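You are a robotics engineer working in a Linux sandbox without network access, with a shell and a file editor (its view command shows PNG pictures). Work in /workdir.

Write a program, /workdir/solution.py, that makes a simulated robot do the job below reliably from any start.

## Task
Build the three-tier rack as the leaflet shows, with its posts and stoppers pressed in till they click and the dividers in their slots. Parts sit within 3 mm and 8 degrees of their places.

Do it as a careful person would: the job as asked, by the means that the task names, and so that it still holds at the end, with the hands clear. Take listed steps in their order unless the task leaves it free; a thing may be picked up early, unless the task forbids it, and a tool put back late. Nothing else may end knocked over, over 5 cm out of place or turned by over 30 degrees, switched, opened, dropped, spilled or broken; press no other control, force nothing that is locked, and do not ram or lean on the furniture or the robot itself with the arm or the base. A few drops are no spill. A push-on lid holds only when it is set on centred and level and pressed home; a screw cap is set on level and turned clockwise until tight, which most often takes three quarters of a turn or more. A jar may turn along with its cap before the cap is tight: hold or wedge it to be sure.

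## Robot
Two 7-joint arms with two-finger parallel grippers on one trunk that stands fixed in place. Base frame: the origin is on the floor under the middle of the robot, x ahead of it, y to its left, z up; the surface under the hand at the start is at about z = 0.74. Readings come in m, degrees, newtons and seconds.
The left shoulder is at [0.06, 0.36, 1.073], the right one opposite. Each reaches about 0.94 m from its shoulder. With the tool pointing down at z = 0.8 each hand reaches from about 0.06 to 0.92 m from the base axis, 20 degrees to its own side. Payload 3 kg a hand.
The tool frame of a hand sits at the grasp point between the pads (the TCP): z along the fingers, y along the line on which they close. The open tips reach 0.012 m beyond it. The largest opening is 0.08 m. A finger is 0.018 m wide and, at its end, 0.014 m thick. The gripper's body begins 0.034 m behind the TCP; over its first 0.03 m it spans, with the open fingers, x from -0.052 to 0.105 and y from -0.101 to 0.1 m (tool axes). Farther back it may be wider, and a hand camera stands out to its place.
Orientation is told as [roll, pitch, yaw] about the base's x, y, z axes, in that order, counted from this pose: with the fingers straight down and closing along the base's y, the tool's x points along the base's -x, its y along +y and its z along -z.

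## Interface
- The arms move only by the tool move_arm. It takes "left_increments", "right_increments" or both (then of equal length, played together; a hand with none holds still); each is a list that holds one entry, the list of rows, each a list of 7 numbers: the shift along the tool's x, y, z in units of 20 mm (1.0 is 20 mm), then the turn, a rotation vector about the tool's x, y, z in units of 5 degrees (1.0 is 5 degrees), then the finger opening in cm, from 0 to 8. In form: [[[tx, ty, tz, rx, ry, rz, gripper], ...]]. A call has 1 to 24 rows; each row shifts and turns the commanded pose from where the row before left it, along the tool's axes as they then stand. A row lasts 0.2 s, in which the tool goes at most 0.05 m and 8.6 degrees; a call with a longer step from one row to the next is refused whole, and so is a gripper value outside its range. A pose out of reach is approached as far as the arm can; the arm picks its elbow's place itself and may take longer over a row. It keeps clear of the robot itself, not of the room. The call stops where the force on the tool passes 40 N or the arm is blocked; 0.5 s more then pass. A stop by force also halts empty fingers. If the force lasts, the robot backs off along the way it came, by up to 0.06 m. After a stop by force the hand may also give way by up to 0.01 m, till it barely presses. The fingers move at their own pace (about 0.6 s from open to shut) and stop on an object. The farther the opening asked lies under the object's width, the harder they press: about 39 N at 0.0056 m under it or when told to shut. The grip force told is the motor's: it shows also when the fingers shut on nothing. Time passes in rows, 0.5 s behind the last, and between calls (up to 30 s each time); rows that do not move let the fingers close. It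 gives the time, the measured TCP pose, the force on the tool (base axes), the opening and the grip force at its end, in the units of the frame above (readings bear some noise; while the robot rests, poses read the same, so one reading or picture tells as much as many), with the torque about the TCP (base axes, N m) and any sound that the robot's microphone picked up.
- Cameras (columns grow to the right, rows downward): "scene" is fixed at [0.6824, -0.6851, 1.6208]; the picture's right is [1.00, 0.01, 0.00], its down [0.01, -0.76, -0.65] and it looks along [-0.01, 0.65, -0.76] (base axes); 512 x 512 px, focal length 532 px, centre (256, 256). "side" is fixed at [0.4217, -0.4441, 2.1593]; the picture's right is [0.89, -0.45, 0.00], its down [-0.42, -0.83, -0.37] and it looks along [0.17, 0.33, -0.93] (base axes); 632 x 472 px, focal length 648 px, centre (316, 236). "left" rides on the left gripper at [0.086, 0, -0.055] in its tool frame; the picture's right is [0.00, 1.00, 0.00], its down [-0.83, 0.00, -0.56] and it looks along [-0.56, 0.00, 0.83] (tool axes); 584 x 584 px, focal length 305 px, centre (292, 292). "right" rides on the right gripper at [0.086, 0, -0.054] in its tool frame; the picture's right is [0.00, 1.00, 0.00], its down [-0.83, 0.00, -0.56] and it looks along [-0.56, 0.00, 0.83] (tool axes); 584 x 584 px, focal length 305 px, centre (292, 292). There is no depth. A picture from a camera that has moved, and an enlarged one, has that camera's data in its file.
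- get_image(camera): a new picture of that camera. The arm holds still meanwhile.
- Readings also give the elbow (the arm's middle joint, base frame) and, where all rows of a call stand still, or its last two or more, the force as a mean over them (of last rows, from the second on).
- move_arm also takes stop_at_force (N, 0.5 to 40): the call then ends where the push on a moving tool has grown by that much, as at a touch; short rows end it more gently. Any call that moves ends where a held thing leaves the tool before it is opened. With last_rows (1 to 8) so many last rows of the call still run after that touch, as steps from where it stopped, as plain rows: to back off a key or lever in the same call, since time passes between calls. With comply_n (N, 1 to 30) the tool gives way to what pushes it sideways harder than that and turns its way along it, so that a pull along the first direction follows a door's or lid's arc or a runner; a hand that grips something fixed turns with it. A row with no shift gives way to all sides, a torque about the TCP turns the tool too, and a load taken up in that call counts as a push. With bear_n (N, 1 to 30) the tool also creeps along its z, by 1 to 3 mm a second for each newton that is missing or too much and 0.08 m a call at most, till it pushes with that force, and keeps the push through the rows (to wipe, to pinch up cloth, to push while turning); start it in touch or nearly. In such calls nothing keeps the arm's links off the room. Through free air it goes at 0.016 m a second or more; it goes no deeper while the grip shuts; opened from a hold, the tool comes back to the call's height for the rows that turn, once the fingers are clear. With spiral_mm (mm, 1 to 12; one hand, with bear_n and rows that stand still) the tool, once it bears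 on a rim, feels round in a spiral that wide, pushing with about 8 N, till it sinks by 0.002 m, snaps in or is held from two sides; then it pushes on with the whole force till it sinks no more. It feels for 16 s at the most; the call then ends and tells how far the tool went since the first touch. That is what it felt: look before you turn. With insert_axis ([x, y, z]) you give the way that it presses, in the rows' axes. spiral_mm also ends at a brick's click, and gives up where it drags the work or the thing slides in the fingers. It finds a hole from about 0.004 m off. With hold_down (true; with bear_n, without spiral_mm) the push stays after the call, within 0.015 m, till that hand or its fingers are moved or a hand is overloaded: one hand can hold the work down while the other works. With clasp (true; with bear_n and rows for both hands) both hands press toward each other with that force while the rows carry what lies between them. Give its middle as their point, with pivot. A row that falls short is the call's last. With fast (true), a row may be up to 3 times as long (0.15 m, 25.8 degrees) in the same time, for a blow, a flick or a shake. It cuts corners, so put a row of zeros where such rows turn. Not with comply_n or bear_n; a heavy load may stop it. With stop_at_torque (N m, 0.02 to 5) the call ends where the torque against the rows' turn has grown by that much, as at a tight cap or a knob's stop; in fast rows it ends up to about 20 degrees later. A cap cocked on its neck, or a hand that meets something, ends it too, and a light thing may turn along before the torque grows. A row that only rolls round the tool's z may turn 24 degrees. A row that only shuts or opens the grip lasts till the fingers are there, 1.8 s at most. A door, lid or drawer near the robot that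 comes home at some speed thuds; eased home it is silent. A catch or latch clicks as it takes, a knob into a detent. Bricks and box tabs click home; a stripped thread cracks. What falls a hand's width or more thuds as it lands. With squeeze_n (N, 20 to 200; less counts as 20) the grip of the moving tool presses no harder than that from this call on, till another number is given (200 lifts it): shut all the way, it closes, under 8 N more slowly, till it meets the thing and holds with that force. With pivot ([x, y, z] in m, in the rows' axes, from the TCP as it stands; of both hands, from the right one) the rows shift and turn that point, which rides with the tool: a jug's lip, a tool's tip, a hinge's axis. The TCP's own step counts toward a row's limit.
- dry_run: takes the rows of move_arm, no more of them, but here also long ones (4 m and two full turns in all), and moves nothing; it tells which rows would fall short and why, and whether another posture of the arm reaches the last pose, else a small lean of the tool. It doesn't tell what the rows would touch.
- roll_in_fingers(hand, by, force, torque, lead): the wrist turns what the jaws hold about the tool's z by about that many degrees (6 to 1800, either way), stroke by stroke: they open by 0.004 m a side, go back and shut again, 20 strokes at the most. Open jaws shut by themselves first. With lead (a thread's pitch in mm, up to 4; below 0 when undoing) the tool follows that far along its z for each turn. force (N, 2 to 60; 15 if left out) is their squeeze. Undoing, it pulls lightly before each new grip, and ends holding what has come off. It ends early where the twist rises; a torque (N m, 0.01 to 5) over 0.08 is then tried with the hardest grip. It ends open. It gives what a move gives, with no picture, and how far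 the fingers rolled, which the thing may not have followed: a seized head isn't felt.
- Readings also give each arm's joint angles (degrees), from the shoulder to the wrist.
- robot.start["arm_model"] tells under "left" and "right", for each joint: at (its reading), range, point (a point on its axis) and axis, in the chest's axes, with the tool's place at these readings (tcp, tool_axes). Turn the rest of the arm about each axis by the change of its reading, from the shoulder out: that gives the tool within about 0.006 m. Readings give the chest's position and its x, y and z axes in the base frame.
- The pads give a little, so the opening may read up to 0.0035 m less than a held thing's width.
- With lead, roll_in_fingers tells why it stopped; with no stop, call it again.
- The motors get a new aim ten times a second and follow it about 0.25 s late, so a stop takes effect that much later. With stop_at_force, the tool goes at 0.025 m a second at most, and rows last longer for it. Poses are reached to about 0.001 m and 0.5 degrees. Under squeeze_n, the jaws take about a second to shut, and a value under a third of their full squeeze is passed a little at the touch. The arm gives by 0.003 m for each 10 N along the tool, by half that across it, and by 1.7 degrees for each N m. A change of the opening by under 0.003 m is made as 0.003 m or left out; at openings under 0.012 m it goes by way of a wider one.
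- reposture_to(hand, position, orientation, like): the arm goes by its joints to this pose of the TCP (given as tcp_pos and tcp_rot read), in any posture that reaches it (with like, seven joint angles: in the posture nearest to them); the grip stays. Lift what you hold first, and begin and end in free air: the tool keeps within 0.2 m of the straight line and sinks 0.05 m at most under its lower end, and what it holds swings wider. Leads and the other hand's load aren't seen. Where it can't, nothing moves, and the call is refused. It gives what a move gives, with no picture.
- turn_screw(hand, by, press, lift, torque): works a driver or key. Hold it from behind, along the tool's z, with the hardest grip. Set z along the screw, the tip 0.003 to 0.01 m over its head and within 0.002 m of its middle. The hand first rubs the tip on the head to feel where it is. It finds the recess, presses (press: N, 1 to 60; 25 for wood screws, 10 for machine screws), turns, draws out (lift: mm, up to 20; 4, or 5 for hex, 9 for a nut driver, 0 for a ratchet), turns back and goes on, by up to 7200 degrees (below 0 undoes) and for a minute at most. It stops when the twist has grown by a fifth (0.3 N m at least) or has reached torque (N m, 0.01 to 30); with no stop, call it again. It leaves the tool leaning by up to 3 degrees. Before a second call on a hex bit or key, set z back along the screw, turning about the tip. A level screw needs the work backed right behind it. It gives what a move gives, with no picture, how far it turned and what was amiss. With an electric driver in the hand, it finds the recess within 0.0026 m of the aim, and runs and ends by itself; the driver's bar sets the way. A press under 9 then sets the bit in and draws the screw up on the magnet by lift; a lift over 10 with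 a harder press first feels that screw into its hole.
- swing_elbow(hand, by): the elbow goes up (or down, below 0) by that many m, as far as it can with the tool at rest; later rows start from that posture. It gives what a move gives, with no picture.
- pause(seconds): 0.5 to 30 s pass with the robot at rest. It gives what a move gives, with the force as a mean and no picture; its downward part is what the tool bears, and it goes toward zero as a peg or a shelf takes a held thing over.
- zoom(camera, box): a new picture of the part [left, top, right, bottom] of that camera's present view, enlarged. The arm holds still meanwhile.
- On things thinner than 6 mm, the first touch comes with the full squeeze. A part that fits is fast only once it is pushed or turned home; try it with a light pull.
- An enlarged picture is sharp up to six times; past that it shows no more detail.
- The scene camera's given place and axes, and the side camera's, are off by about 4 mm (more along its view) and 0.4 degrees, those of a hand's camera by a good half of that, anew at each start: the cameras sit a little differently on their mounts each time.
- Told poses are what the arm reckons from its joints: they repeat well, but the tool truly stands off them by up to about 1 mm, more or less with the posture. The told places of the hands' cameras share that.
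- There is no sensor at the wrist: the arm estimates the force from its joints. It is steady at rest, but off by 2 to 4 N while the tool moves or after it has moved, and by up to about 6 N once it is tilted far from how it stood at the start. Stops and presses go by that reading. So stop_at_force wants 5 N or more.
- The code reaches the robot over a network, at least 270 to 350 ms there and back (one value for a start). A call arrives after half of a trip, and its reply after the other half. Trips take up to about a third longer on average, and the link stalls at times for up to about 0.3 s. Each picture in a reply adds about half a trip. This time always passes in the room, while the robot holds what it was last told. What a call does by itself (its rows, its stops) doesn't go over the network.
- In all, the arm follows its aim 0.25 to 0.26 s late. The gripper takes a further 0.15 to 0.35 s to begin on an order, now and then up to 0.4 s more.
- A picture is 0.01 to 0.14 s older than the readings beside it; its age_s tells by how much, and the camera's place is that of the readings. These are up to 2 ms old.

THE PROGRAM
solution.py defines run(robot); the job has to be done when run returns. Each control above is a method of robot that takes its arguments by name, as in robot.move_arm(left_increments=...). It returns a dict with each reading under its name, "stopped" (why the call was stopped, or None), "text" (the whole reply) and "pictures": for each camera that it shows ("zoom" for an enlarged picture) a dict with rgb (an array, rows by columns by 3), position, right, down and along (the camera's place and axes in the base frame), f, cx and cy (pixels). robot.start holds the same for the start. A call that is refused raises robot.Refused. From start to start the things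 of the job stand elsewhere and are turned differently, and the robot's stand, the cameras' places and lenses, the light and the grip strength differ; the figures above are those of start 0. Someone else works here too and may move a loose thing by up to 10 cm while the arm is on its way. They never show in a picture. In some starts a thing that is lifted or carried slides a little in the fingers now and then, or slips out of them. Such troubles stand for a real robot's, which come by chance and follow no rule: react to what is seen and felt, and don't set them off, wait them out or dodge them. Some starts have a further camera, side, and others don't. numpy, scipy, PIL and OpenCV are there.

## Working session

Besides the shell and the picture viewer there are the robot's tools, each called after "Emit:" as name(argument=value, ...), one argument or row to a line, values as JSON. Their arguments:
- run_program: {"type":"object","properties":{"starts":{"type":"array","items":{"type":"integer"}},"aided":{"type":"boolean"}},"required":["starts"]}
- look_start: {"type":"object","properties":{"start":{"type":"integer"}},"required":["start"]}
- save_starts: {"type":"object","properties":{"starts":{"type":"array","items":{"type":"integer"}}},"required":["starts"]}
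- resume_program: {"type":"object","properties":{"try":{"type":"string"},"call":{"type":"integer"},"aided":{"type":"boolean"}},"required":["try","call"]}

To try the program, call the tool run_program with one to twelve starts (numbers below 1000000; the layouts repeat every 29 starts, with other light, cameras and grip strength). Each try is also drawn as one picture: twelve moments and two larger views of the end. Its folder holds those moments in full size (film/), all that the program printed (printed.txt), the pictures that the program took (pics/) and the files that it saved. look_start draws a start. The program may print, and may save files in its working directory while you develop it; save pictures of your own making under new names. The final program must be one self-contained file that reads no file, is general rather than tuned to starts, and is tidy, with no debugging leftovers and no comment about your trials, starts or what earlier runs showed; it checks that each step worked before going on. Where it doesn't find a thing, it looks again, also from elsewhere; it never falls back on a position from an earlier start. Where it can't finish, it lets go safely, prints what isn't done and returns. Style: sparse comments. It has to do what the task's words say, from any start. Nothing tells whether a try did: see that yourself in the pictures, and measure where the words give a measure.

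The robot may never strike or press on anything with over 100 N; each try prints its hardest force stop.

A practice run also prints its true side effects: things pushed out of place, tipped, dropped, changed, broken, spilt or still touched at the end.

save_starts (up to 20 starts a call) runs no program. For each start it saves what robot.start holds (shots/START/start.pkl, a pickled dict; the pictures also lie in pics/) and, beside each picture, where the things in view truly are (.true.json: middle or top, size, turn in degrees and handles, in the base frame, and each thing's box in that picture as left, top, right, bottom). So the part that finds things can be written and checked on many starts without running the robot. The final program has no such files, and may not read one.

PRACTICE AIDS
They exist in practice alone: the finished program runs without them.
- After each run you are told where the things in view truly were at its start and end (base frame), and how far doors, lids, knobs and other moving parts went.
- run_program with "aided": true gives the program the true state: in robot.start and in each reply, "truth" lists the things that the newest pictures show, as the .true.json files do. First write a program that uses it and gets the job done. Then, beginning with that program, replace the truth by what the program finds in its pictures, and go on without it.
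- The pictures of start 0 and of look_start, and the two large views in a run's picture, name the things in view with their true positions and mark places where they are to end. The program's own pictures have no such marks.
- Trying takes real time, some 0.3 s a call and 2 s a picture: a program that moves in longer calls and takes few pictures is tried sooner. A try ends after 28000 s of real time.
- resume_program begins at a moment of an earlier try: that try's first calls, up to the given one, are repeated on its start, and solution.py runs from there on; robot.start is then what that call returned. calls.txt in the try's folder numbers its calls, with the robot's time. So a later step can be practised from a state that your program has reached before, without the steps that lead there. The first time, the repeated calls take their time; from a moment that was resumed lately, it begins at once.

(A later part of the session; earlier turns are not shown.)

Emit:
run_program(
  starts=[58,59,75,80,79,60],
)

```text
start 58: the program ran to its end; ended at 583 s after 277 calls; force stops 0; side effects: none; picture: runs/015_start58/film.png
truly, at the start (base frame, m): lavender rack tray middle [0.77, 0.013, 0.769], turned -90.0 degrees; pink rack tray middle [0.874, 0.336, 0.769], turned 172.0 degrees; teal rack tray middle [0.815, -0.251, 0.769], turned -90.0 degrees; yellow divider middle [0.652, -0.177, 0.769], turned -90.0 degrees; yellow divider middle [0.652, -0.229, 0.769], turned -90.0 degrees; yellow divider middle [0.652, -0.281, 0.769], turned -90.0 degrees; yellow divider middle [0.653, -0.333, 0.769], turned -90.0 degrees; white rack post middle [0.614, 0.368, 0.796], turned -180.0 degrees; white rack post middle [0.614, 0.316, 0.796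], turned -180.0 degrees; white rack post middle [0.614, 0.264, 0.796], turned -180.0 degrees; white rack post middle [0.614, 0.212, 0.796], turned -180.0 degrees; white rack post middle [0.669, 0.368, 0.796], turned -180.0 degrees; white rack post middle [0.669, 0.316, 0.796], turned -180.0 degrees; white rack post middle [0.669, 0.264, 0.796], turned -180.0 degrees; white rack post middle [0.669, 0.212, 0.796], turned -180.0 degrees; white corner stopper middle [0.581, -0.029, 0.76], turned -13.0 degrees
truly, at the end (base frame, m): lavender rack tray middle [0.77, 0.014, 0.769], turned -90.0 degrees; pink rack tray middle [0.77, 0.014, 0.874], turned 90.0 degrees; teal rack tray middle [0.815, -0.251, 0.769], turned -90.0 degrees; yellow divider middle [0.77, -0.018, 0.773], turned -90.0 degrees; yellow divider middle [0.77, 0.045, 0.773], turned 90.0 degrees; yellow divider middle [0.653, -0.281, 0.769], turned -90.0 degrees; yellow divider middle [0.653, -0.333, 0.769], turned -90.0 degrees; white rack post middle [0.702, 0.113, 0.821], turned 177.0 degrees; white rack post middle [0.701, -0.085, 0.821], turned 176.0 degrees; white rack post middle [0.839, -0.086, 0.926], turned -165.0 degrees; white rack post middle [0.839, -0.086, 0.821], turned 177.0 degrees; white rack post middle [0.84, 0.112, 0.821], turned -165.0 degrees; white rack post middle [0.839, 0.112, 0.926], turned -179.0 degrees; white rack post middle [0.701, 0.113, 0.926], turned 179.0 degrees; white rack post middle [0.701, -0.085, 0.926], turned 178.0 degrees; white corner stopper middle [0.581, -0.029, 0.76], turned -13.0 degrees
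Trying again, as the left arm falls short.
Trying again, as the right arm falls short.
Trying again, as the right arm falls short.
Trying again, as the right arm falls short.
Trying again, as the right arm falls short.
Trying again, as the right arm falls short.
Trying again, as the right arm falls short.
Trying again, as the right arm falls short.
Trying again, as the right arm falls short.
Trying again, as the right arm falls short.
The rack is not finished, as the right arm falls short.

start 59: the program ran to its end; ended at 606 s after 275 calls; force stops 0; side effects: none; picture: runs/015_start59/film.png
truly, at the start (base frame, m): lavender rack tray middle [0.839, -0.089, 0.769], turned -91.0 degrees; pink rack tray middle [0.886, 0.22, 0.769], turned -76.0 degrees; teal rack tray middle [0.88, -0.355, 0.769], turned -91.0 degrees; yellow divider middle [0.718, -0.277, 0.769], turned -91.0 degrees; yellow divider middle [0.717, -0.329, 0.769], turned -91.0 degrees; yellow divider middle [0.716, -0.381, 0.769], turned -91.0 degrees; yellow divider middle [0.715, -0.433, 0.769], turned -91.0 degrees; white rack post middle [0.69, 0.269, 0.796], turned 179.0 degrees; white rack post middle [0.689, 0.217, 0.796], turned 179.0 degrees; white rack post middle [0.689, 0.165, 0.796], turned 179.0 degrees; white rack post middle [0.688, 0.113, 0.796], turned 179.0 degrees; white rack post middle [0.745, 0.268, 0.796], turned 179.0 degrees; white rack post middle [0.744, 0.216, 0.796], turned 179.0 degrees; white rack post middle [0.744, 0.164, 0.796], turned 179.0 degrees; white rack post middle [0.743, 0.112, 0.796], turned 179.0 degrees; white corner stopper middle [0.703, -0.208, 0.76], turned 41.0 degrees
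truly, at the end (base frame, m): lavender rack tray middle [0.811, -0.029, 0.769], turned -91.0 degrees; pink rack tray middle [0.812, -0.029, 0.874], turned -91.0 degrees; teal rack tray middle [0.88, -0.355, 0.769], turned -91.0 degrees; yellow divider middle [0.812, 0.002, 0.773], turned 89.0 degrees; yellow divider middle [0.81, -0.061, 0.773], turned -91.0 degrees; yellow divider middle [0.716, -0.381, 0.769], turned -91.0 degrees; yellow divider middle [0.715, -0.433, 0.769], turned -91.0 degrees; white rack post middle [0.883, 0.068, 0.821], turned 177.0 degrees; white rack post middle [0.74, -0.127, 0.821], turned 177.0 degrees; white rack post middle [0.745, 0.072, 0.926], turned 177.0 degrees; white rack post middle [0.878, -0.13, 0.821], turned 149.0 degrees; white rack post middle [0.745, 0.071, 0.821], turned 176.0 degrees; white rack post middle [0.883, 0.068, 0.926], turned -168.0 degrees; white rack post middle [0.74, -0.126, 0.926], turned -169.0 degrees; white rack post middle [0.743, 0.112, 0.796], turned 179.0 degrees; white corner stopper middle [0.701, -0.205, 0.76], turned 130.0 degrees
Trying again, as no post can be brought to its place.
Trying again, as no post can be brought to its place.
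Trying again, as no post can be brought to its place.
Trying again, as no post can be brought to its place.
Trying again, as no post can be brought to its place.
Trying again, as no post can be brought to its place.
Trying again, as no post can be brought to its place.
Trying again, as no post can be brought to its place.
Trying again, as no post can be brought to its place.
The rack is not finished, as no post can be brought to its place.

start 75: the program ran to its end; ended at 841 s after 397 calls; force stops 0; side effects: none; picture: runs/015_start75/film.png
truly, at the start (base frame, m): lavender rack tray middle [0.703, -0.024, 0.769], turned -92.0 degrees; pink rack tray middle [0.851, 0.275, 0.769], turned 5.0 degrees; teal rack tray middle [0.843, -0.384, 0.769], turned 15.0 degrees; yellow divider middle [0.636, -0.243, 0.769], turned -89.0 degrees; yellow divider middle [0.636, -0.295, 0.769], turned -89.0 degrees; yellow divider middle [0.637, -0.347, 0.769], turned -89.0 degrees; yellow divider middle [0.637, -0.399, 0.769], turned -89.0 degrees; white rack post middle [0.593, 0.302, 0.796], turned -179.0 degrees; white rack post middle [0.594, 0.25, 0.796], turned -179.0 degrees; white rack post middle [0.594, 0.198, 0.796], turned -179.0 degrees; white rack post middle [0.595, 0.146, 0.796], turned -179.0 degrees; white rack post middle [0.648, 0.302, 0.796], turned -179.0 degrees; white rack post middle [0.649, 0.25, 0.796], turned -179.0 degrees; white rack post middle [0.649, 0.198, 0.796], turned -179.0 degrees; white rack post middle [0.65, 0.146, 0.796], turned -179.0 degrees; white corner stopper middle [0.859, 0.033, 0.76], turned 75.0 degrees
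truly, at the end (base frame, m): lavender rack tray middle [0.702, -0.026, 0.769], turned -92.0 degrees; pink rack tray middle [0.702, -0.026, 0.874], turned -92.0 degrees; teal rack tray middle [0.702, -0.026, 0.979], turned 88.0 degrees; yellow divider middle [0.702, 0.005, 0.773], turned -92.0 degrees; yellow divider middle [0.7, -0.057, 0.773], turned -92.0 degrees; yellow divider middle [0.638, -0.346, 0.769], turned -89.0 degrees; yellow divider middle [0.637, -0.399, 0.769], turned -89.0 degrees; white rack post middle [0.774, 0.071, 0.821], turned -177.0 degrees; white rack post middle [0.774, 0.071, 0.926], turned -170.0 degrees; white rack post middle [0.636, 0.075, 0.926], turned -178.0 degrees; white rack post middle [0.767, -0.127, 0.821], turned 179.0 degrees; white rack post middle [0.636, 0.076, 0.821], turned 179.0 degrees; white rack post middle [0.629, -0.122, 0.821], turned 177.0 degrees; white rack post middle [0.767, -0.127, 0.926], turned -103.0 degrees; white rack post middle [0.629, -0.123, 0.926], turned 176.0 degrees; white corner stopper middle [0.54, -0.153, 0.751], turned 160.0 degrees
Trying again, as the right arm falls short.
Trying again, as the right arm falls short.
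Trying again, as the right arm falls short.
Trying again, as the right arm falls short.
Trying again, as the right arm falls short.
Trying again, as the right arm falls short.
Trying again, as the right arm falls short.
Trying again, as the right arm falls short.
Trying again, as the right arm falls short.
The rack is not finished, as the right arm falls short.

start 80: the program ran to its end; ended at 996 s after 454 calls; force stops 0; side effects: none; picture: runs/015_start80/film.png
truly, at the start (base frame, m): lavender rack tray middle [0.745, -0.15, 0.769], turned -90.0 degrees; pink rack tray middle [0.783, 0.115, 0.769], turned -90.0 degrees; teal rack tray middle [0.828, -0.475, 0.769], turned -172.0 degrees; yellow divider middle [0.627, -0.34, 0.769], turned -90.0 degrees; yellow divider middle [0.627, -0.392, 0.769], turned -90.0 degrees; yellow divider middle [0.627, -0.444, 0.769], turned -90.0 degrees; yellow divider middle [0.627, -0.496, 0.769], turned -90.0 degrees; white rack post middle [0.59, 0.205, 0.796], turned 180.0 degrees; white rack post middle [0.59, 0.153, 0.796], turned 180.0 degrees; white rack post middle [0.59, 0.101, 0.796], turned 180.0 degrees; white rack post middle [0.59, 0.049, 0.796], turned 180.0 degrees; white rack post middle [0.645, 0.205, 0.796], turned 180.0 degrees; white rack post middle [0.645, 0.153, 0.796], turned 180.0 degrees; white rack post middle [0.645, 0.101, 0.796], turned 180.0 degrees; white rack post middle [0.645, 0.049, 0.796], turned 180.0 degrees; white corner stopper middle [0.894, -0.142, 0.75], turned -30.0 degrees
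truly, at the end (base frame, m): lavender rack tray middle [0.747, -0.151, 0.769], turned -90.0 degrees; pink rack tray middle [0.748, -0.151, 0.874], turned -90.0 degrees; teal rack tray middle [0.748, -0.151, 0.979], turned -90.0 degrees; yellow divider middle [0.747, -0.12, 0.773], turned -90.0 degrees; yellow divider middle [0.748, -0.182, 0.773], turned -89.0 degrees; yellow divider middle [0.748, -0.182, 0.983], turned -90.0 degrees; yellow divider middle [0.747, -0.12, 0.983], turned -90.0 degrees; white rack post middle [0.678, -0.053, 0.926], turned -178.0 degrees; white rack post middle [0.816, -0.052, 0.926], turned -179.0 degrees; white rack post middle [0.679, -0.251, 0.821], turned -178.0 degrees; white rack post middle [0.816, -0.051, 0.821], turned 151.0 degrees; white rack post middle [0.678, -0.053, 0.821], turned 178.0 degrees; white rack post middle [0.68, -0.251, 0.926], turned -175.0 degrees; white rack post middle [0.818, -0.25, 0.926], turned 103.0 degrees; white rack post middle [0.817, -0.249, 0.821], turned -178.0 degrees; white corner stopper middle [0.817, -0.249, 1.002], turned -117.0 degrees
The rack is built.

start 79: the program ran to its end; ended at 837 s after 418 calls; force stops 0; side effects: none; picture: runs/015_start79/film.png
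truly, at the start (base frame, m): lavender rack tray middle [0.876, -0.106, 0.769], turned 170.0 degrees; pink rack tray middle [0.883, 0.215, 0.769], turned -90.0 degrees; teal rack tray middle [0.928, -0.371, 0.769], turned -175.0 degrees; yellow divider middle [0.727, -0.24, 0.769], turned -90.0 degrees; yellow divider middle [0.727, -0.292, 0.769], turned -90.0 degrees; yellow divider middle [0.727, -0.344, 0.769], turned -90.0 degrees; yellow divider middle [0.727, -0.396, 0.769], turned -90.0 degrees; white rack post middle [0.69, 0.305, 0.796], turned 180.0 degrees; white rack post middle [0.69, 0.253, 0.796], turned 180.0 degrees; white rack post middle [0.69, 0.201, 0.796], turned 180.0 degrees; white rack post middle [0.69, 0.149, 0.796], turned 180.0 degrees; white rack post middle [0.745, 0.305, 0.796], turned 180.0 degrees; white rack post middle [0.745, 0.253, 0.796], turned 180.0 degrees; white rack post middle [0.745, 0.201, 0.796], turned 180.0 degrees; white rack post middle [0.745, 0.149, 0.796], turned 180.0 degrees; white corner stopper middle [0.735, 0.115, 0.76], turned -6.0 degrees
truly, at the end (base frame, m): lavender rack tray middle [0.805, -0.05, 0.769], turned -90.0 degrees; pink rack tray middle [0.805, -0.051, 0.874], turned -90.0 degrees; teal rack tray middle [0.806, -0.05, 0.979], turned -90.0 degrees; yellow divider middle [0.805, -0.019, 0.773], turned -90.0 degrees; yellow divider middle [0.805, -0.082, 0.773], turned -90.0 degrees; yellow divider middle [0.726, -0.344, 0.769], turned -90.0 degrees; yellow divider middle [0.727, -0.396, 0.769], turned -90.0 degrees; white rack post middle [0.874, 0.048, 0.821], turned -152.0 degrees; white rack post middle [0.735, -0.149, 0.821], turned 179.0 degrees; white rack post middle [0.874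, -0.15, 0.926], turned 178.0 degrees; white rack post middle [0.873, -0.15, 0.821], turned 150.0 degrees; white rack post middle [0.736, 0.049, 0.821], turned -179.0 degrees; white rack post middle [0.875, 0.048, 0.926], turned -166.0 degrees; white rack post middle [0.737, 0.049, 0.926], turned 180.0 degrees; white rack post middle [0.736, -0.149, 0.926], turned -168.0 degrees; white corner stopper middle [0.735, 0.111, 0.76], turned -96.0 degrees
Trying again, as the right arm falls short.
Trying again, as the right arm falls short.
Trying again, as the right arm falls short.
Trying again, as the right arm falls short.
Trying again, as the right arm falls short.
Trying again, as the right arm falls short.
Trying again, as the right arm falls short.
Trying again, as the right arm falls short.
Trying again, as the right arm falls short.
The rack is not finished, as the right arm falls short.

start 60: the program ran to its end; ended at 1121 s after 548 calls; force stops 0; side effects: none; picture: runs/015_start60/film.png
truly, at the start (base frame, m): lavender rack tray middle [0.828, 0.001, 0.769], turned -58.0 degrees; pink rack tray middle [0.883, 0.343, 0.769], turned 172.0 degrees; teal rack tray middle [0.84, -0.265, 0.769], turned -90.0 degrees; yellow divider middle [0.677, -0.19, 0.769], turned -90.0 degrees; yellow divider middle [0.677, -0.242, 0.769], turned -90.0 degrees; yellow divider middle [0.677, -0.294, 0.769], turned -90.0 degrees; yellow divider middle [0.677, -0.346, 0.769], turned -90.0 degrees; white rack post middle [0.64, 0.355, 0.796], turned 180.0 degrees; white rack post middle [0.64, 0.303, 0.796], turned 180.0 degrees; white rack post middle [0.64, 0.251, 0.796], turned 180.0 degrees; white rack post middle [0.64, 0.199, 0.796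], turned 180.0 degrees; white rack post middle [0.695, 0.355, 0.796], turned 180.0 degrees; white rack post middle [0.695, 0.303, 0.796], turned 180.0 degrees; white rack post middle [0.695, 0.251, 0.796], turned 180.0 degrees; white rack post middle [0.695, 0.199, 0.796], turned 180.0 degrees; white corner stopper middle [0.754, 0.221, 0.76], turned 94.0 degrees
truly, at the end (base frame, m): lavender rack tray middle [0.759, 0.014, 0.769], turned -89.0 degrees; pink rack tray middle [0.76, 0.013, 0.874], turned 91.0 degrees; teal rack tray middle [0.76, 0.013, 0.979], turned -89.0 degrees; yellow divider middle [0.759, 0.045, 0.773], turned -89.0 degrees; yellow divider middle [0.76, -0.017, 0.773], turned -89.0 degrees; yellow divider middle [0.76, -0.018, 0.983], turned -89.0 degrees; yellow divider middle [0.759, 0.044, 0.983], turned -89.0 degrees; white rack post middle [0.689, 0.112, 0.821], turned 179.0 degrees; white rack post middle [0.692, -0.086, 0.821], turned 178.0 degrees; white rack post middle [0.83, -0.085, 0.926], turned -165.0 degrees; white rack post middle [0.83, -0.084, 0.821], turned -177.0 degrees; white rack post middle [0.827, 0.114, 0.821], turned -178.0 degrees; white rack post middle [0.827, 0.113, 0.926], turned -179.0 degrees; white rack post middle [0.689, 0.111, 0.926], turned 179.0 degrees; white rack post middle [0.692, -0.087, 0.926], turned -134.0 degrees; white corner stopper middle [0.83, -0.085, 1.002], turned -48.0 degrees
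Trying again, as the left arm was stopped: stopped in row 11 (left hand): the arm was blocked; the commanded pose is now the measured one.
The rack is built.
```

```bash
cd /workdir && cat /tmp/p1.txt | grep -c . ; grep -B1 FAIL /tmp/p1.txt | cut -c1-250; for s in 58 75 79; do echo == $s; grep -m2 -B9 -A3 'TROUBLE the .* falls' runs/015_start$s/log.txt | cut -c1-330; done; echo == 60; grep -B8 -A6 TROUBLE runs/015_start60/log.txt | cut -c1-330
```

```text
29
== 58
      t443 l (0.8363 -0.0862 0.9841 -45.6 0.1 -45.2) err [-1.4, -1.4, 0.4] [-0.3, 0.1, -0.2] F [-0.9, 3.5, -0.2] w 0.0175 q [47, 63, -34, 55, 68, 34, -51]   
      refused it found no way there; nothing moved
   watch 29 cost 2.20 (0.6972 -0.2255 1.0293 45.0 0.0 -36.0)
      t444 r (0.6114 -0.1144 1.0253 30.1 0.2 -32.0) err [-85.8, 111.1, -4.0] [-14.9, 0.2, 4.0] F [1.6, -0.5, 1.1] w 0.0799 q [-1, 23, 30, 96, 165, -33, -175]   
   inspect [('white post', 195, 0.78), ('pink tray', 165, 0.99)] held [-0.8, -0.1, 1.4, 0.4, 0.5, -0.3] tier [1.0, -1.1, -0.0, -0.0, -0.0, -0.3] drift [0.0, 0.0, -0.0, -0.0, -0.0, -0.0] [0.2, 0.4, -0.0, 0.0, 0.0, 0.0]
   picture v021_insp_post
      t446 l (0.8364 -0.0857 0.9843 -45.6 0.1 -45.2) err [-0.8, -2.6, 15.2] [-0.0, -0.4, 0.2] F [-0.9, 3.7, 0.2] w 0.0175 q [47, 63, -34, 55, 68, 34, -51]   
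      t448 l (0.8364 -0.0857 0.9843 -45.6 0.1 -45.2) err [-0.8, -2.6, 15.2] [-0.0, -0.4, 0.2] F [-0.9, 3.6, 0.2] w 0.0175 q [47, 63, -34, 55, 68, 34, -51]   
      t449 l (0.8364 -0.0857 0.9843 -45.6 0.1 -45.2) err [-0.8, -2.6, 15.2] [-0.0, -0.4, 0.2] F [-0.9, 3.6, 0.2] w 0.0175 q [47, 63, -34, 55, 68, 34, -51]   
TROUBLE the left arm falls short
      t450 l (0.8364 -0.0857 0.9843 -45.6 0.1 -45.2) err [0.0, 0.0, -0.2] [0.0, -0.0, 0.0] F [-0.9, 3.6, 0.1] w 0.0175 q [47, 63, -34, 55, 68, 34, -51]   
   still holding
STEP post pink [ 0.8384 -0.0845  0.8801]
--
   down to 1.8 mm, aside [-0.4, -0.2]
      t544 l (0.7003 -0.0843 0.9505 -46.8 0.0 -11.9) err [0.5, -0.1, 13.6] [0.0, 0.0, 0.0] F [-0.7, 2.5, 0.7] w 0.018 q [12, 48, 32, 75, -26, 52, 0] {'stop_at_force': 16} stopped in row 11 (left hand): the force on the tool changed by as much as was asked; the commanded pose now l 
      t548 l (0.7002 -0.0850 0.9494 -46.7 0.1 -12.2) err [-0.1, -0.7, 17.3] [0.1, 0.1, -0.3] F [-0.6, 2.0, 0.9] w 0.018 q [12, 48, 32, 76, -26, 52, 0] {'stop_at_force': 24} stopped in row 14 (left hand): the force on the tool changed by as much as was asked; the commanded pose now l heard: snap
   pressed to 0.7 mm, clicked True
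      t549 l (0.6993 -0.0849 0.9491 -46.7 0.5 -11.9) err [-0.9, 0.1, -0.3] [-0.0, 0.4, 0.3] F [-0.4, 1.8, -0.2] w 0.0319 q [12, 47, 31, 75, -26, 52, 0]   
      t551 l (0.6992 -0.0848 0.9940 -46.7 0.5 -11.8) err [-0.7, 0.2, -0.3] [-0.0, 0.3, 0.3] F [0.2, 1.7, -0.7] w 0.0319 q [12, 45, 32, 73, -24, 57, -1]   
STEP tray pink [0.7699 0.0141 0.9591]
pick teal tray at [ 0.8142 -0.2513  0.7688] right cost 0.28 (0.7527 -0.2515 0.7789 90.2 0.1 -12.0)
      t555 r (0.6200 -0.2317 0.8379 59.4 -0.4 -26.7) err [-132.7, 19.8, -1.0] [-30.7, -0.4, -14.7] F [2.2, 0.6, 1.2] w 0.0499 q [-32, 54, 54, 97, 143, -33, -209]   
TROUBLE the right arm falls short
      t556 l (0.6995 -0.0850 1.0044 -46.7 0.5 -11.8) err [-0.1, -0.1, -0.0] [-0.0, 0.2, 0.2] F [0.7, 1.2, -1.1] w 0.0319 q [12, 44, 32, 72, -24, 58, -1]   
STEP tray pink [0.7699 0.0141 0.9591]
pick teal tray at [ 0.8142 -0.2513  0.7688] right cost 0.28 (0.7527 -0.2515 0.7789 90.2 0.1 -12.0)
== 75
   grip (0.6359 -0.3466 0.7813 0.6 0.0 -0.0) 0.020 cost 0.44
      t721 r (0.6359 -0.3472 0.8234 0.5 -0.0 0.1) err [-0.3, -0.1, 0.2] [0.0, -0.0, 0.1] F [-2.0, -0.8, 0.3] w 0.02 q [112, -82, -99, 115, -86, 78, 45]   
      t722 r (0.6350 -0.3466 0.8235 0.5 -0.0 0.1) err [-0.9, 0.0, 0.2] [-0.1, -0.0, 0.1] F [-2.0, -0.4, 0.6] w 0.02 q [112, -82, -99, 115, -86, 78, 45]   
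      t723 r (0.6358 -0.3459 0.8141 0.5 0.0 0.2) err [-0.1, 0.7, -0.2] [-0.1, -0.0, 0.2] F [-0.9, -0.9, -0.1] w 0.02 q [112, -82, -100, 115, -87, 78, 45]   
      t725 r (0.6358 -0.3469 0.7814 0.5 -0.0 0.1) err [-0.1, -0.3, 0.1] [-0.1, -0.0, 0.1] F [-1.3, -0.7, -0.1] w 0.02 q [114, -81, -105, 114, -88, 73, 45] {'stop_at_force': 10}  
      t727 r (0.6359 -0.3467 0.7814 0.8 0.0 0.1) err [0.0, 0.0, 0.1] [0.2, -0.0, 0.1] F [-1.0, -1.2, -1.1] w 0.004 q [114, -81, -105, 114, -88, 73, 45]   
      t728 r (0.6355 -0.3465 0.8111 0.8 0.0 0.1) err [-0.4, 0.2, -0.3] [0.2, -0.0, 0.0] F [-1.2, 0.0, -0.6] w 0.004 q [113, -79, -102, 115, -85, 74, 45]   
   aim (0.7025 0.0049 0.9953 -1.9 -0.0 0.0) 0.4
      t733 r (0.6969 -0.0253 1.0513 -1.6 -0.2 -0.1) err [-5.7, -30.3, 0.0] [0.3, -0.2, -0.1] F [-2.6, -0.6, -0.5] w 0.004 q [164, -68, -92, 70, -68, 96, 56]   
TROUBLE the right arm falls short
      t734 r (0.6966 -0.0252 1.0518 -1.5 -0.1 -0.1) err [-0.3, 0.1, 0.1] [0.1, 0.1, 0.0] F [-3.1, -0.2, 0.7] w 0.004 q [164, -67, -92, 70, -68, 96, 56]   
   still holding
STEP divider teal [0.7026 0.0049 0.9632]
   aim (0.7025 0.0049 0.9953 -1.9 -0.0 0.0) 0.4
      t735 r (0.6974 -0.0258 1.0517 -2.0 -0.1 -0.1) err [-5.2, -30.8, 0.4] [-0.1, -0.1, -0.1] F [-3.0, -0.2, -0.5] w 0.004 q [164, -67, -92, 70, -68, 96, 57]   
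TROUBLE the right arm falls short
   still holding
STEP divider teal [0.7026 0.0049 0.9632]
   aim (0.7025 0.0049 0.9953 -1.9 -0.0 0.0) 0.4
== 79
   grip (0.7085 -0.3442 0.7810 0.2 0.0 -12.0) 0.020 cost 1.73
      t712 r (0.7118 -0.3449 0.8234 0.2 0.1 -12.1) err [-0.3, 0.0, 0.3] [0.2, 0.1, -0.0] F [0.3, 0.5, 0.2] w 0.02 q [117, -84, -101, 106, -96, 69, 45]   
      t714 r (0.7083 -0.3438 0.8231 0.2 0.0 -12.1) err [-0.2, 0.4, 0.1] [0.0, -0.0, -0.1] F [0.2, 0.8, -0.1] w 0.02 q [117, -84, -101, 107, -96, 69, 46]   
      t715 r (0.7085 -0.3437 0.8140 0.2 0.1 -12.1) err [0.0, 0.5, -0.0] [0.1, 0.1, -0.1] F [0.4, 0.7, 1.3] w 0.02 q [117, -84, -102, 107, -97, 68, 46]   
      t717 r (0.7082 -0.3442 0.7810 0.2 0.0 -12.1) err [-0.3, 0.0, -0.0] [0.0, -0.0, -0.1] F [0.1, 0.8, 0.9] w 0.02 q [119, -83, -107, 106, -97, 63, 46] {'stop_at_force': 10}  
      t718 r (0.7082 -0.3442 0.7811 0.2 0.0 -12.1) err [-0.2, 0.0, 0.1] [0.0, -0.0, -0.0] F [0.1, 0.7, 0.9] w 0.0041 q [119, -83, -107, 106, -97, 63, 46]   
      t720 r (0.7082 -0.3447 0.8108 0.2 0.1 -12.1) err [-0.1, -0.5, -0.2] [0.0, 0.1, -0.0] F [-0.6, -0.3, -0.4] w 0.0041 q [118, -81, -105, 107, -94, 65, 46]   
   aim (0.7903 -0.0194 0.9949 -0.2 0.0 -12.0) 1.0
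      t724 r (0.7806 -0.0677 1.0509 -0.3 -0.1 -11.9) err [-9.7, -48.3, -0.0] [-0.1, -0.1, 0.1] F [0.4, 0.9, 0.2] w 0.0041 q [164, -71, -93, 64, -80, 88, 48]   
TROUBLE the right arm falls short
      t725 r (0.7806 -0.0680 1.0508 -0.4 0.0 -11.9) err [0.0, -0.3, -0.5] [-0.1, 0.1, 0.0] F [0.6, 1.0, 0.4] w 0.0041 q [164, -71, -93, 64, -80, 88, 48]   
   still holding
STEP divider teal [ 0.8055 -0.0195  0.9629]
   aim (0.7903 -0.0194 0.9949 -0.2 0.0 -12.0) 1.0
      t727 r (0.7806 -0.0680 1.0508 -0.4 0.0 -11.9) err [-9.7, -48.6, -0.1] [-0.2, -0.0, 0.1] F [0.7, 1.1, 0.4] w 0.0041 q [164, -71, -93, 64, -80, 88, 48]   
TROUBLE the right arm falls short
      t728 r (0.7806 -0.0680 1.0519 -0.3 0.0 -11.9) err [0.0, 0.0, 0.6] [0.1, 0.0, -0.0] F [0.1, 1.2, 0.1] w 0.0041 q [164, -70, -93, 64, -80, 88, 48]   
   still holding
STEP divider teal [ 0.8055 -0.0195  0.9629]
== 60
      t978 l (0.8228 0.1253 1.0148 -75.4 0.1 -59.9) err [0.3, -0.1, 12.4] [-0.1, 0.4, -0.3] F [2.0, -0.4, 1.8] w 0.0207 q [6, 41, 4, 78, 69, 56, -107] {'stop_at_force': 16} stopped in row 12 (left hand): the force on the tool changed by as much as was asked; the commanded pose now l heard: snap
   pressed to 0.4 mm, clicked True
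      t979 l (0.8225 0.1257 1.0136 -75.4 -0.5 -59.9) err [-0.3, 0.4, -1.2] [0.0, -0.5, -0.0] F [2.2, 0.5, -0.6] w 0.0355 q [6, 42, 4, 78, 68, 56, -106]   
      t981 l (0.8225 0.1251 1.0593 -75.4 -0.5 -59.8) err [-0.2, -0.3, -0.1] [0.0, -0.3, 0.1] F [2.0, -0.3, -0.7] w 0.0355 q [6, 38, 4, 77, 66, 58, -102]   
STEP stopper teal [ 0.8249 -0.0795  0.9848]
relay stopper 168 [1.6, 1.6, 1.8, 1.8, 2.0, 2.0, 2.1, 2.2] 4.5
pick white stopper at [0.7477 0.2197 0.7602] left cost 4.46 (0.7536 0.2202 0.7677 -85.7 0.0 -12.0)
      t992 l (0.7531 0.2199 0.8149 -85.7 -0.4 -12.7) err [-0.5, -0.3, 2.2] [0.0, -0.4, -0.7] F [1.2, -0.4, 0.2] w 0.0799 q [20, 47, -13, 89, 31, 46, -96]  stopped in row 11 (left hand): the arm was blocked; the commanded pose is now the measured one the left forearm leant on something, up to 11 N stops so far: 1
TROUBLE the left arm was stopped: stopped in row 11 (left hand): the arm was blocked; the commanded pose is now the measured one
STEP stopper teal [ 0.8249 -0.0795  0.9848]
relay stopper 168 [1.6, 1.6, 1.8, 1.8, 2.0, 2.0, 2.1, 2.2] 4.5
pick white stopper at [0.7477 0.2197 0.7602] left cost 4.46 (0.7536 0.2202 0.7677 -85.7 0.0 -12.0)
      t998 l (0.7551 0.2220 0.8152 -85.4 0.3 -12.2) err [1.5, 1.8, 2.5] [0.3, 0.3, -0.2] F [1.1, -0.1, -0.5] w 0.0799 q [20, 47, -13, 89, 31, 45, -96]   the left forearm leant on something, up to 7 N stops so far: 1
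   confirm white stopper 0.89 moved [0.3, -0.2, 0.1] lean 90 turn 0.1
   picture v058_at_stopper
```

```bash
cd /workdir && cat > jt.py <<'EOF'
import re,sys
s,side,t0,t1=sys.argv[1],sys.argv[2],float(sys.argv[3]),float(sys.argv[4]); last=None; t=0
for l in open(s+'/log.txt'):
    m=re.match(r"\s+t(\d+) (\w) (\(.*?\)) err (\[.*?\]) (\[.*?\]).* q (\[.*?\])(.*)",l)
    if m:
        t=int(m[1])
        if m[2]==side and t0<=t<=t1:
            q=eval(m[6])
            if last is None or max(abs(a-b) for a,b in zip(q,last))>9: print(t,m[3],m[6],m[4] if max(map(abs,eval(m[4])))>3 else '',m[7].strip()[:50]); last=q
    elif t0<=t<=t1 and ('refused' in l or 'TROUBLE' in l): print(l.strip()[:90])
EOF
python3 jt.py runs/015_start75 r 0 735; echo; python3 jt.py runs/015_start58 r 300 556
```

```text
4 (0.5601 -0.2603 1.0997 -0.1 0.0 0.0) [7, -8, 4, 123, 1, 64, 11]  
26 (0.7398 -0.3837 0.9524 0.0 -0.2 -14.9) [-2, 24, 0, 109, 1, 33, -3]  
30 (0.8062 -0.3989 0.9639 90.0 -0.1 -0.2) [-13, 43, 14, 71, -10, 67, -88]  
32 (0.8053 -0.3993 0.9641 90.0 0.1 0.0) [-3, 42, 0, 71, 0, 66, -93]  elbow
36 (0.7382 -0.3712 0.9525 170.2 -0.2 25.0) [-12, 22, 10, 116, -22, 19, -154]  
40 (0.6317 -0.0099 1.0122 169.9 0.0 24.9) [24, 17, 11, 110, -33, 39, -113]  
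62 (0.4984 -0.5116 1.0136 20.3 -0.1 1.3) [-10, -10, -9, 138, -3, 52, -37]  
65 (0.4800 -0.5799 1.1210 -0.1 0.1 -0.1) [-15, -15, -12, 127, -3, 67, -25]  
113 (0.7473 -0.1744 0.8220 127.6 0.2 0.0) [1, 48, 17, 86, -17, 49, -103]  
116 (0.8532 -0.0144 0.8095 177.6 0.3 29.9) [19, 74, 12, 47, -40, 37, -131]  
119 (0.8536 -0.0154 0.8125 193.0 0.0 30.1) [13, 72, 19, 53, -40, 30, -149]  
120 (0.8535 -0.0153 0.8127 193.0 0.0 30.0) [20, 70, 6, 54, -21, 27, -156]  elbow
135 (0.5300 0.1173 0.7839 160.1 -0.2 30.5) [69, 46, -22, 104, -30, 27, -79]  
136 (0.5308 0.1178 0.7842 160.1 -0.2 30.6) [53, 44, -5, 102, -50, 34, -68]  elbow
158 (0.4853 -0.4910 0.8720 20.3 0.0 2.0) [1, 5, -17, 147, 1, 30, -37]  
161 (0.4789 -0.5797 1.1194 0.2 0.1 -0.2) [-1, -16, -24, 128, -7, 67, -22]  
163 (0.4798 -0.5800 1.1196 0.2 0.1 -0.2) [-26, -15, -1, 128, 0, 67, -28]  elbow
229 (0.6347 -0.2420 0.8265 0.6 0.2 -0.2) [4, 28, 7, 119, -6, 32, 15]  
242 (0.7030 0.0074 0.8423 -2.1 0.4 -0.1) [24, 50, 7, 77, -7, 53, 35]  
265 (0.6358 -0.2949 0.8269 0.6 0.1 -0.0) [1, 28, 5, 121, -4, 32, 9]  
278 (0.7012 -0.0552 0.8410 -2.0 0.0 -0.2) [21, 44, 6, 87, -6, 48, 31]  
309 (0.4770 -0.5794 1.1184 0.0 0.0 0.1) [-21, -15, -6, 128, -2, 67, -26]  
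318 (0.5866 0.0193 0.9264 14.7 0.2 -36.2) [26, 22, 6, 119, -73, 12, 85] [3.8, -0.7, 2.4] 
346 (0.5942 0.1461 0.8649 59.9 0.0 0.1) [16, 55, 39, 77, -36, 61, 1]  
347 (0.5950 0.1449 0.8651 59.9 -0.1 0.2) [28, 49, 22, 78, -20, 56, -7]  elbow
348 (0.5947 0.1456 0.8650 60.0 0.2 0.1) [40, 47, 5, 78, -4, 55, -14]  elbow
363 (0.7670 -0.1264 0.8784 57.8 -0.2 0.2) [17, 48, 2, 75, -2, 57, -38]  
406 (0.5371 -0.0960 0.9244 60.1 0.1 -35.9) [-42, 24, 72, 144, 30, -2, -69]  
408 (0.5374 -0.0958 0.9240 60.0 -0.1 -35.7) [-30, 17, 63, 140, 63, 4, -94]  elbow
409 (0.5374 -0.0958 0.9239 60.2 0.1 -35.8) [-9, 11, 42, 138, 75, 10, -102]  elbow
411 (0.5371 -0.0957 0.9243 60.2 0.2 -35.9) [26, 8, 5, 137, 81, 16, -105]  elbow
440 (0.4818 -0.5797 1.1211 0.4 -0.2 0.0) [-6, -15, -19, 127, -6, 68, -23]  
442 (0.4816 -0.5795 1.1211 0.4 -0.1 -0.0) [-26, -14, -2, 127, -1, 67, -28]  elbow
451 (0.4883 -0.2624 0.9237 44.9 0.1 -35.9) [16, -6, 0, 154, 92, 16, -116]  
494 (0.7022 -0.2256 1.0010 89.8 -0.0 -36.0) [7, 22, -4, 102, 44, 61, -110]  
526 (0.6343 -0.0716 1.0282 44.8 0.1 -35.9) [30, 9, -1, 125, 41, 15, -53]  
559 (0.4792 -0.5805 1.1191 0.0 0.0 0.0) [-2, -16, -24, 127, -7, 68, -22]  
561 (0.4794 -0.5800 1.1195 0.0 0.0 0.1) [-26, -15, -1, 128, 0, 67, -27]  elbow
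569 (0.6268 -0.2687 1.0293 45.1 -0.1 -35.9) [3, -1, 5, 134, 52, 26, -81]  
604 (0.7366 -0.0967 1.0287 119.9 0.3 -35.6) [2, 44, 17, 64, 22, 84, -109]  
605 (0.7365 -0.0969 1.0286 119.8 0.4 -36.1) [11, 44, 2, 63, 33, 87, -113]  elbow
641 (0.4789 -0.5794 1.0908 -0.1 0.1 0.4) [5, -16, -30, 130, -9, 64, -21]  
644 (0.4798 -0.5791 1.1203 0.0 -0.1 0.1) [-27, -15, -1, 127, 0, 67, -27]  elbow
652 (0.4881 -0.2634 1.0290 45.0 -0.1 -35.9) [19, -25, -7, 159, 49, 21, -75]  
671 (0.8272 -0.3241 0.8383 14.8 -0.2 -12.1) [144, -69, -123, 77, -63, 54, 15]  
672 (0.8271 -0.3251 0.8386 14.8 -0.2 -12.0) [140, -78, -111, 76, -77, 62, 17]  elbow
673 (0.8270 -0.3243 0.8389 14.9 -0.2 -12.1) [137, -87, -100, 76, -89, 70, 18]  elbow
696 (0.6404 -0.0227 1.0202 88.2 -0.2 -12.0) [148, -75, -85, 95, -70, 82, -24]  
697 (0.6405 -0.0233 1.0213 88.1 0.0 -12.1) [150, -87, -76, 94, -81, 93, -22]  elbow
718 (0.6360 -0.3477 0.8263 0.4 0.0 0.1) [112, -82, -99, 115, -86, 78, 45]  
733 (0.6969 -0.0253 1.0513 -1.6 -0.2 -0.1) [164, -68, -92, 70, -68, 96, 56] [-5.7, -30.3, 0.0] 
TROUBLE the right arm falls short
TROUBLE the right arm falls short

312 (0.4810 -0.5804 1.1218 0.2 -0.1 0.1) [5, -17, -29, 127, -9, 68, -21]  
314 (0.4804 -0.5804 1.1204 0.2 0.1 0.1) [-26, -14, -1, 127, 0, 68, -28]  elbow
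323 (0.5585 -0.2242 0.9246 44.8 -0.1 -35.9) [4, 5, 15, 142, 86, 14, -108]  
325 (0.5585 -0.2247 0.9248 44.7 -0.1 -35.9) [14, 5, 5, 142, 87, 14, -108]  elbow
364 (0.5041 -0.0566 1.0282 14.7 -0.2 -35.6) [68, 10, -24, 114, 151, -28, -128]  
396 (0.6303 -0.0381 1.0268 34.5 0.0 -35.6) [12, 29, 23, 85, 165, -33, -175] [-67.6, -10.8, -2.5] 
437 (0.6082 -0.1108 1.0250 29.6 0.2 -32.1) [1, 22, 30, 96, 164, -32, -174] [128.2, 469.2, -95.0] 
refused it found no way there; nothing moved
TROUBLE the left arm falls short
456 (0.6232 -0.1434 1.0264 32.2 -0.2 -32.4) [-10, 24, 37, 96, 165, -33, -181] [-74.6, 81.5, -2.9] 
496 (0.5470 -0.0049 1.0259 20.6 0.0 -34.7) [34, 20, 12, 99, 147, -33, -133] [36.9, -68.1, -3.5] 
527 (0.5316 -0.1276 1.0235 16.3 0.1 -28.1) [24, 10, 7, 111, 165, -33, -154] [51.6, 452.4, -96.5] 
refused it found no way there; nothing moved
535 (0.5608 -0.2243 1.0296 45.0 0.2 -36.0) [-63, 32, 87, 116, 152, -31, -191]  
555 (0.6200 -0.2317 0.8379 59.4 -0.4 -26.7) [-32, 54, 54, 97, 143, -33, -209] [-132.7, 19.8, -1.0] 
TROUBLE the right arm falls short
```

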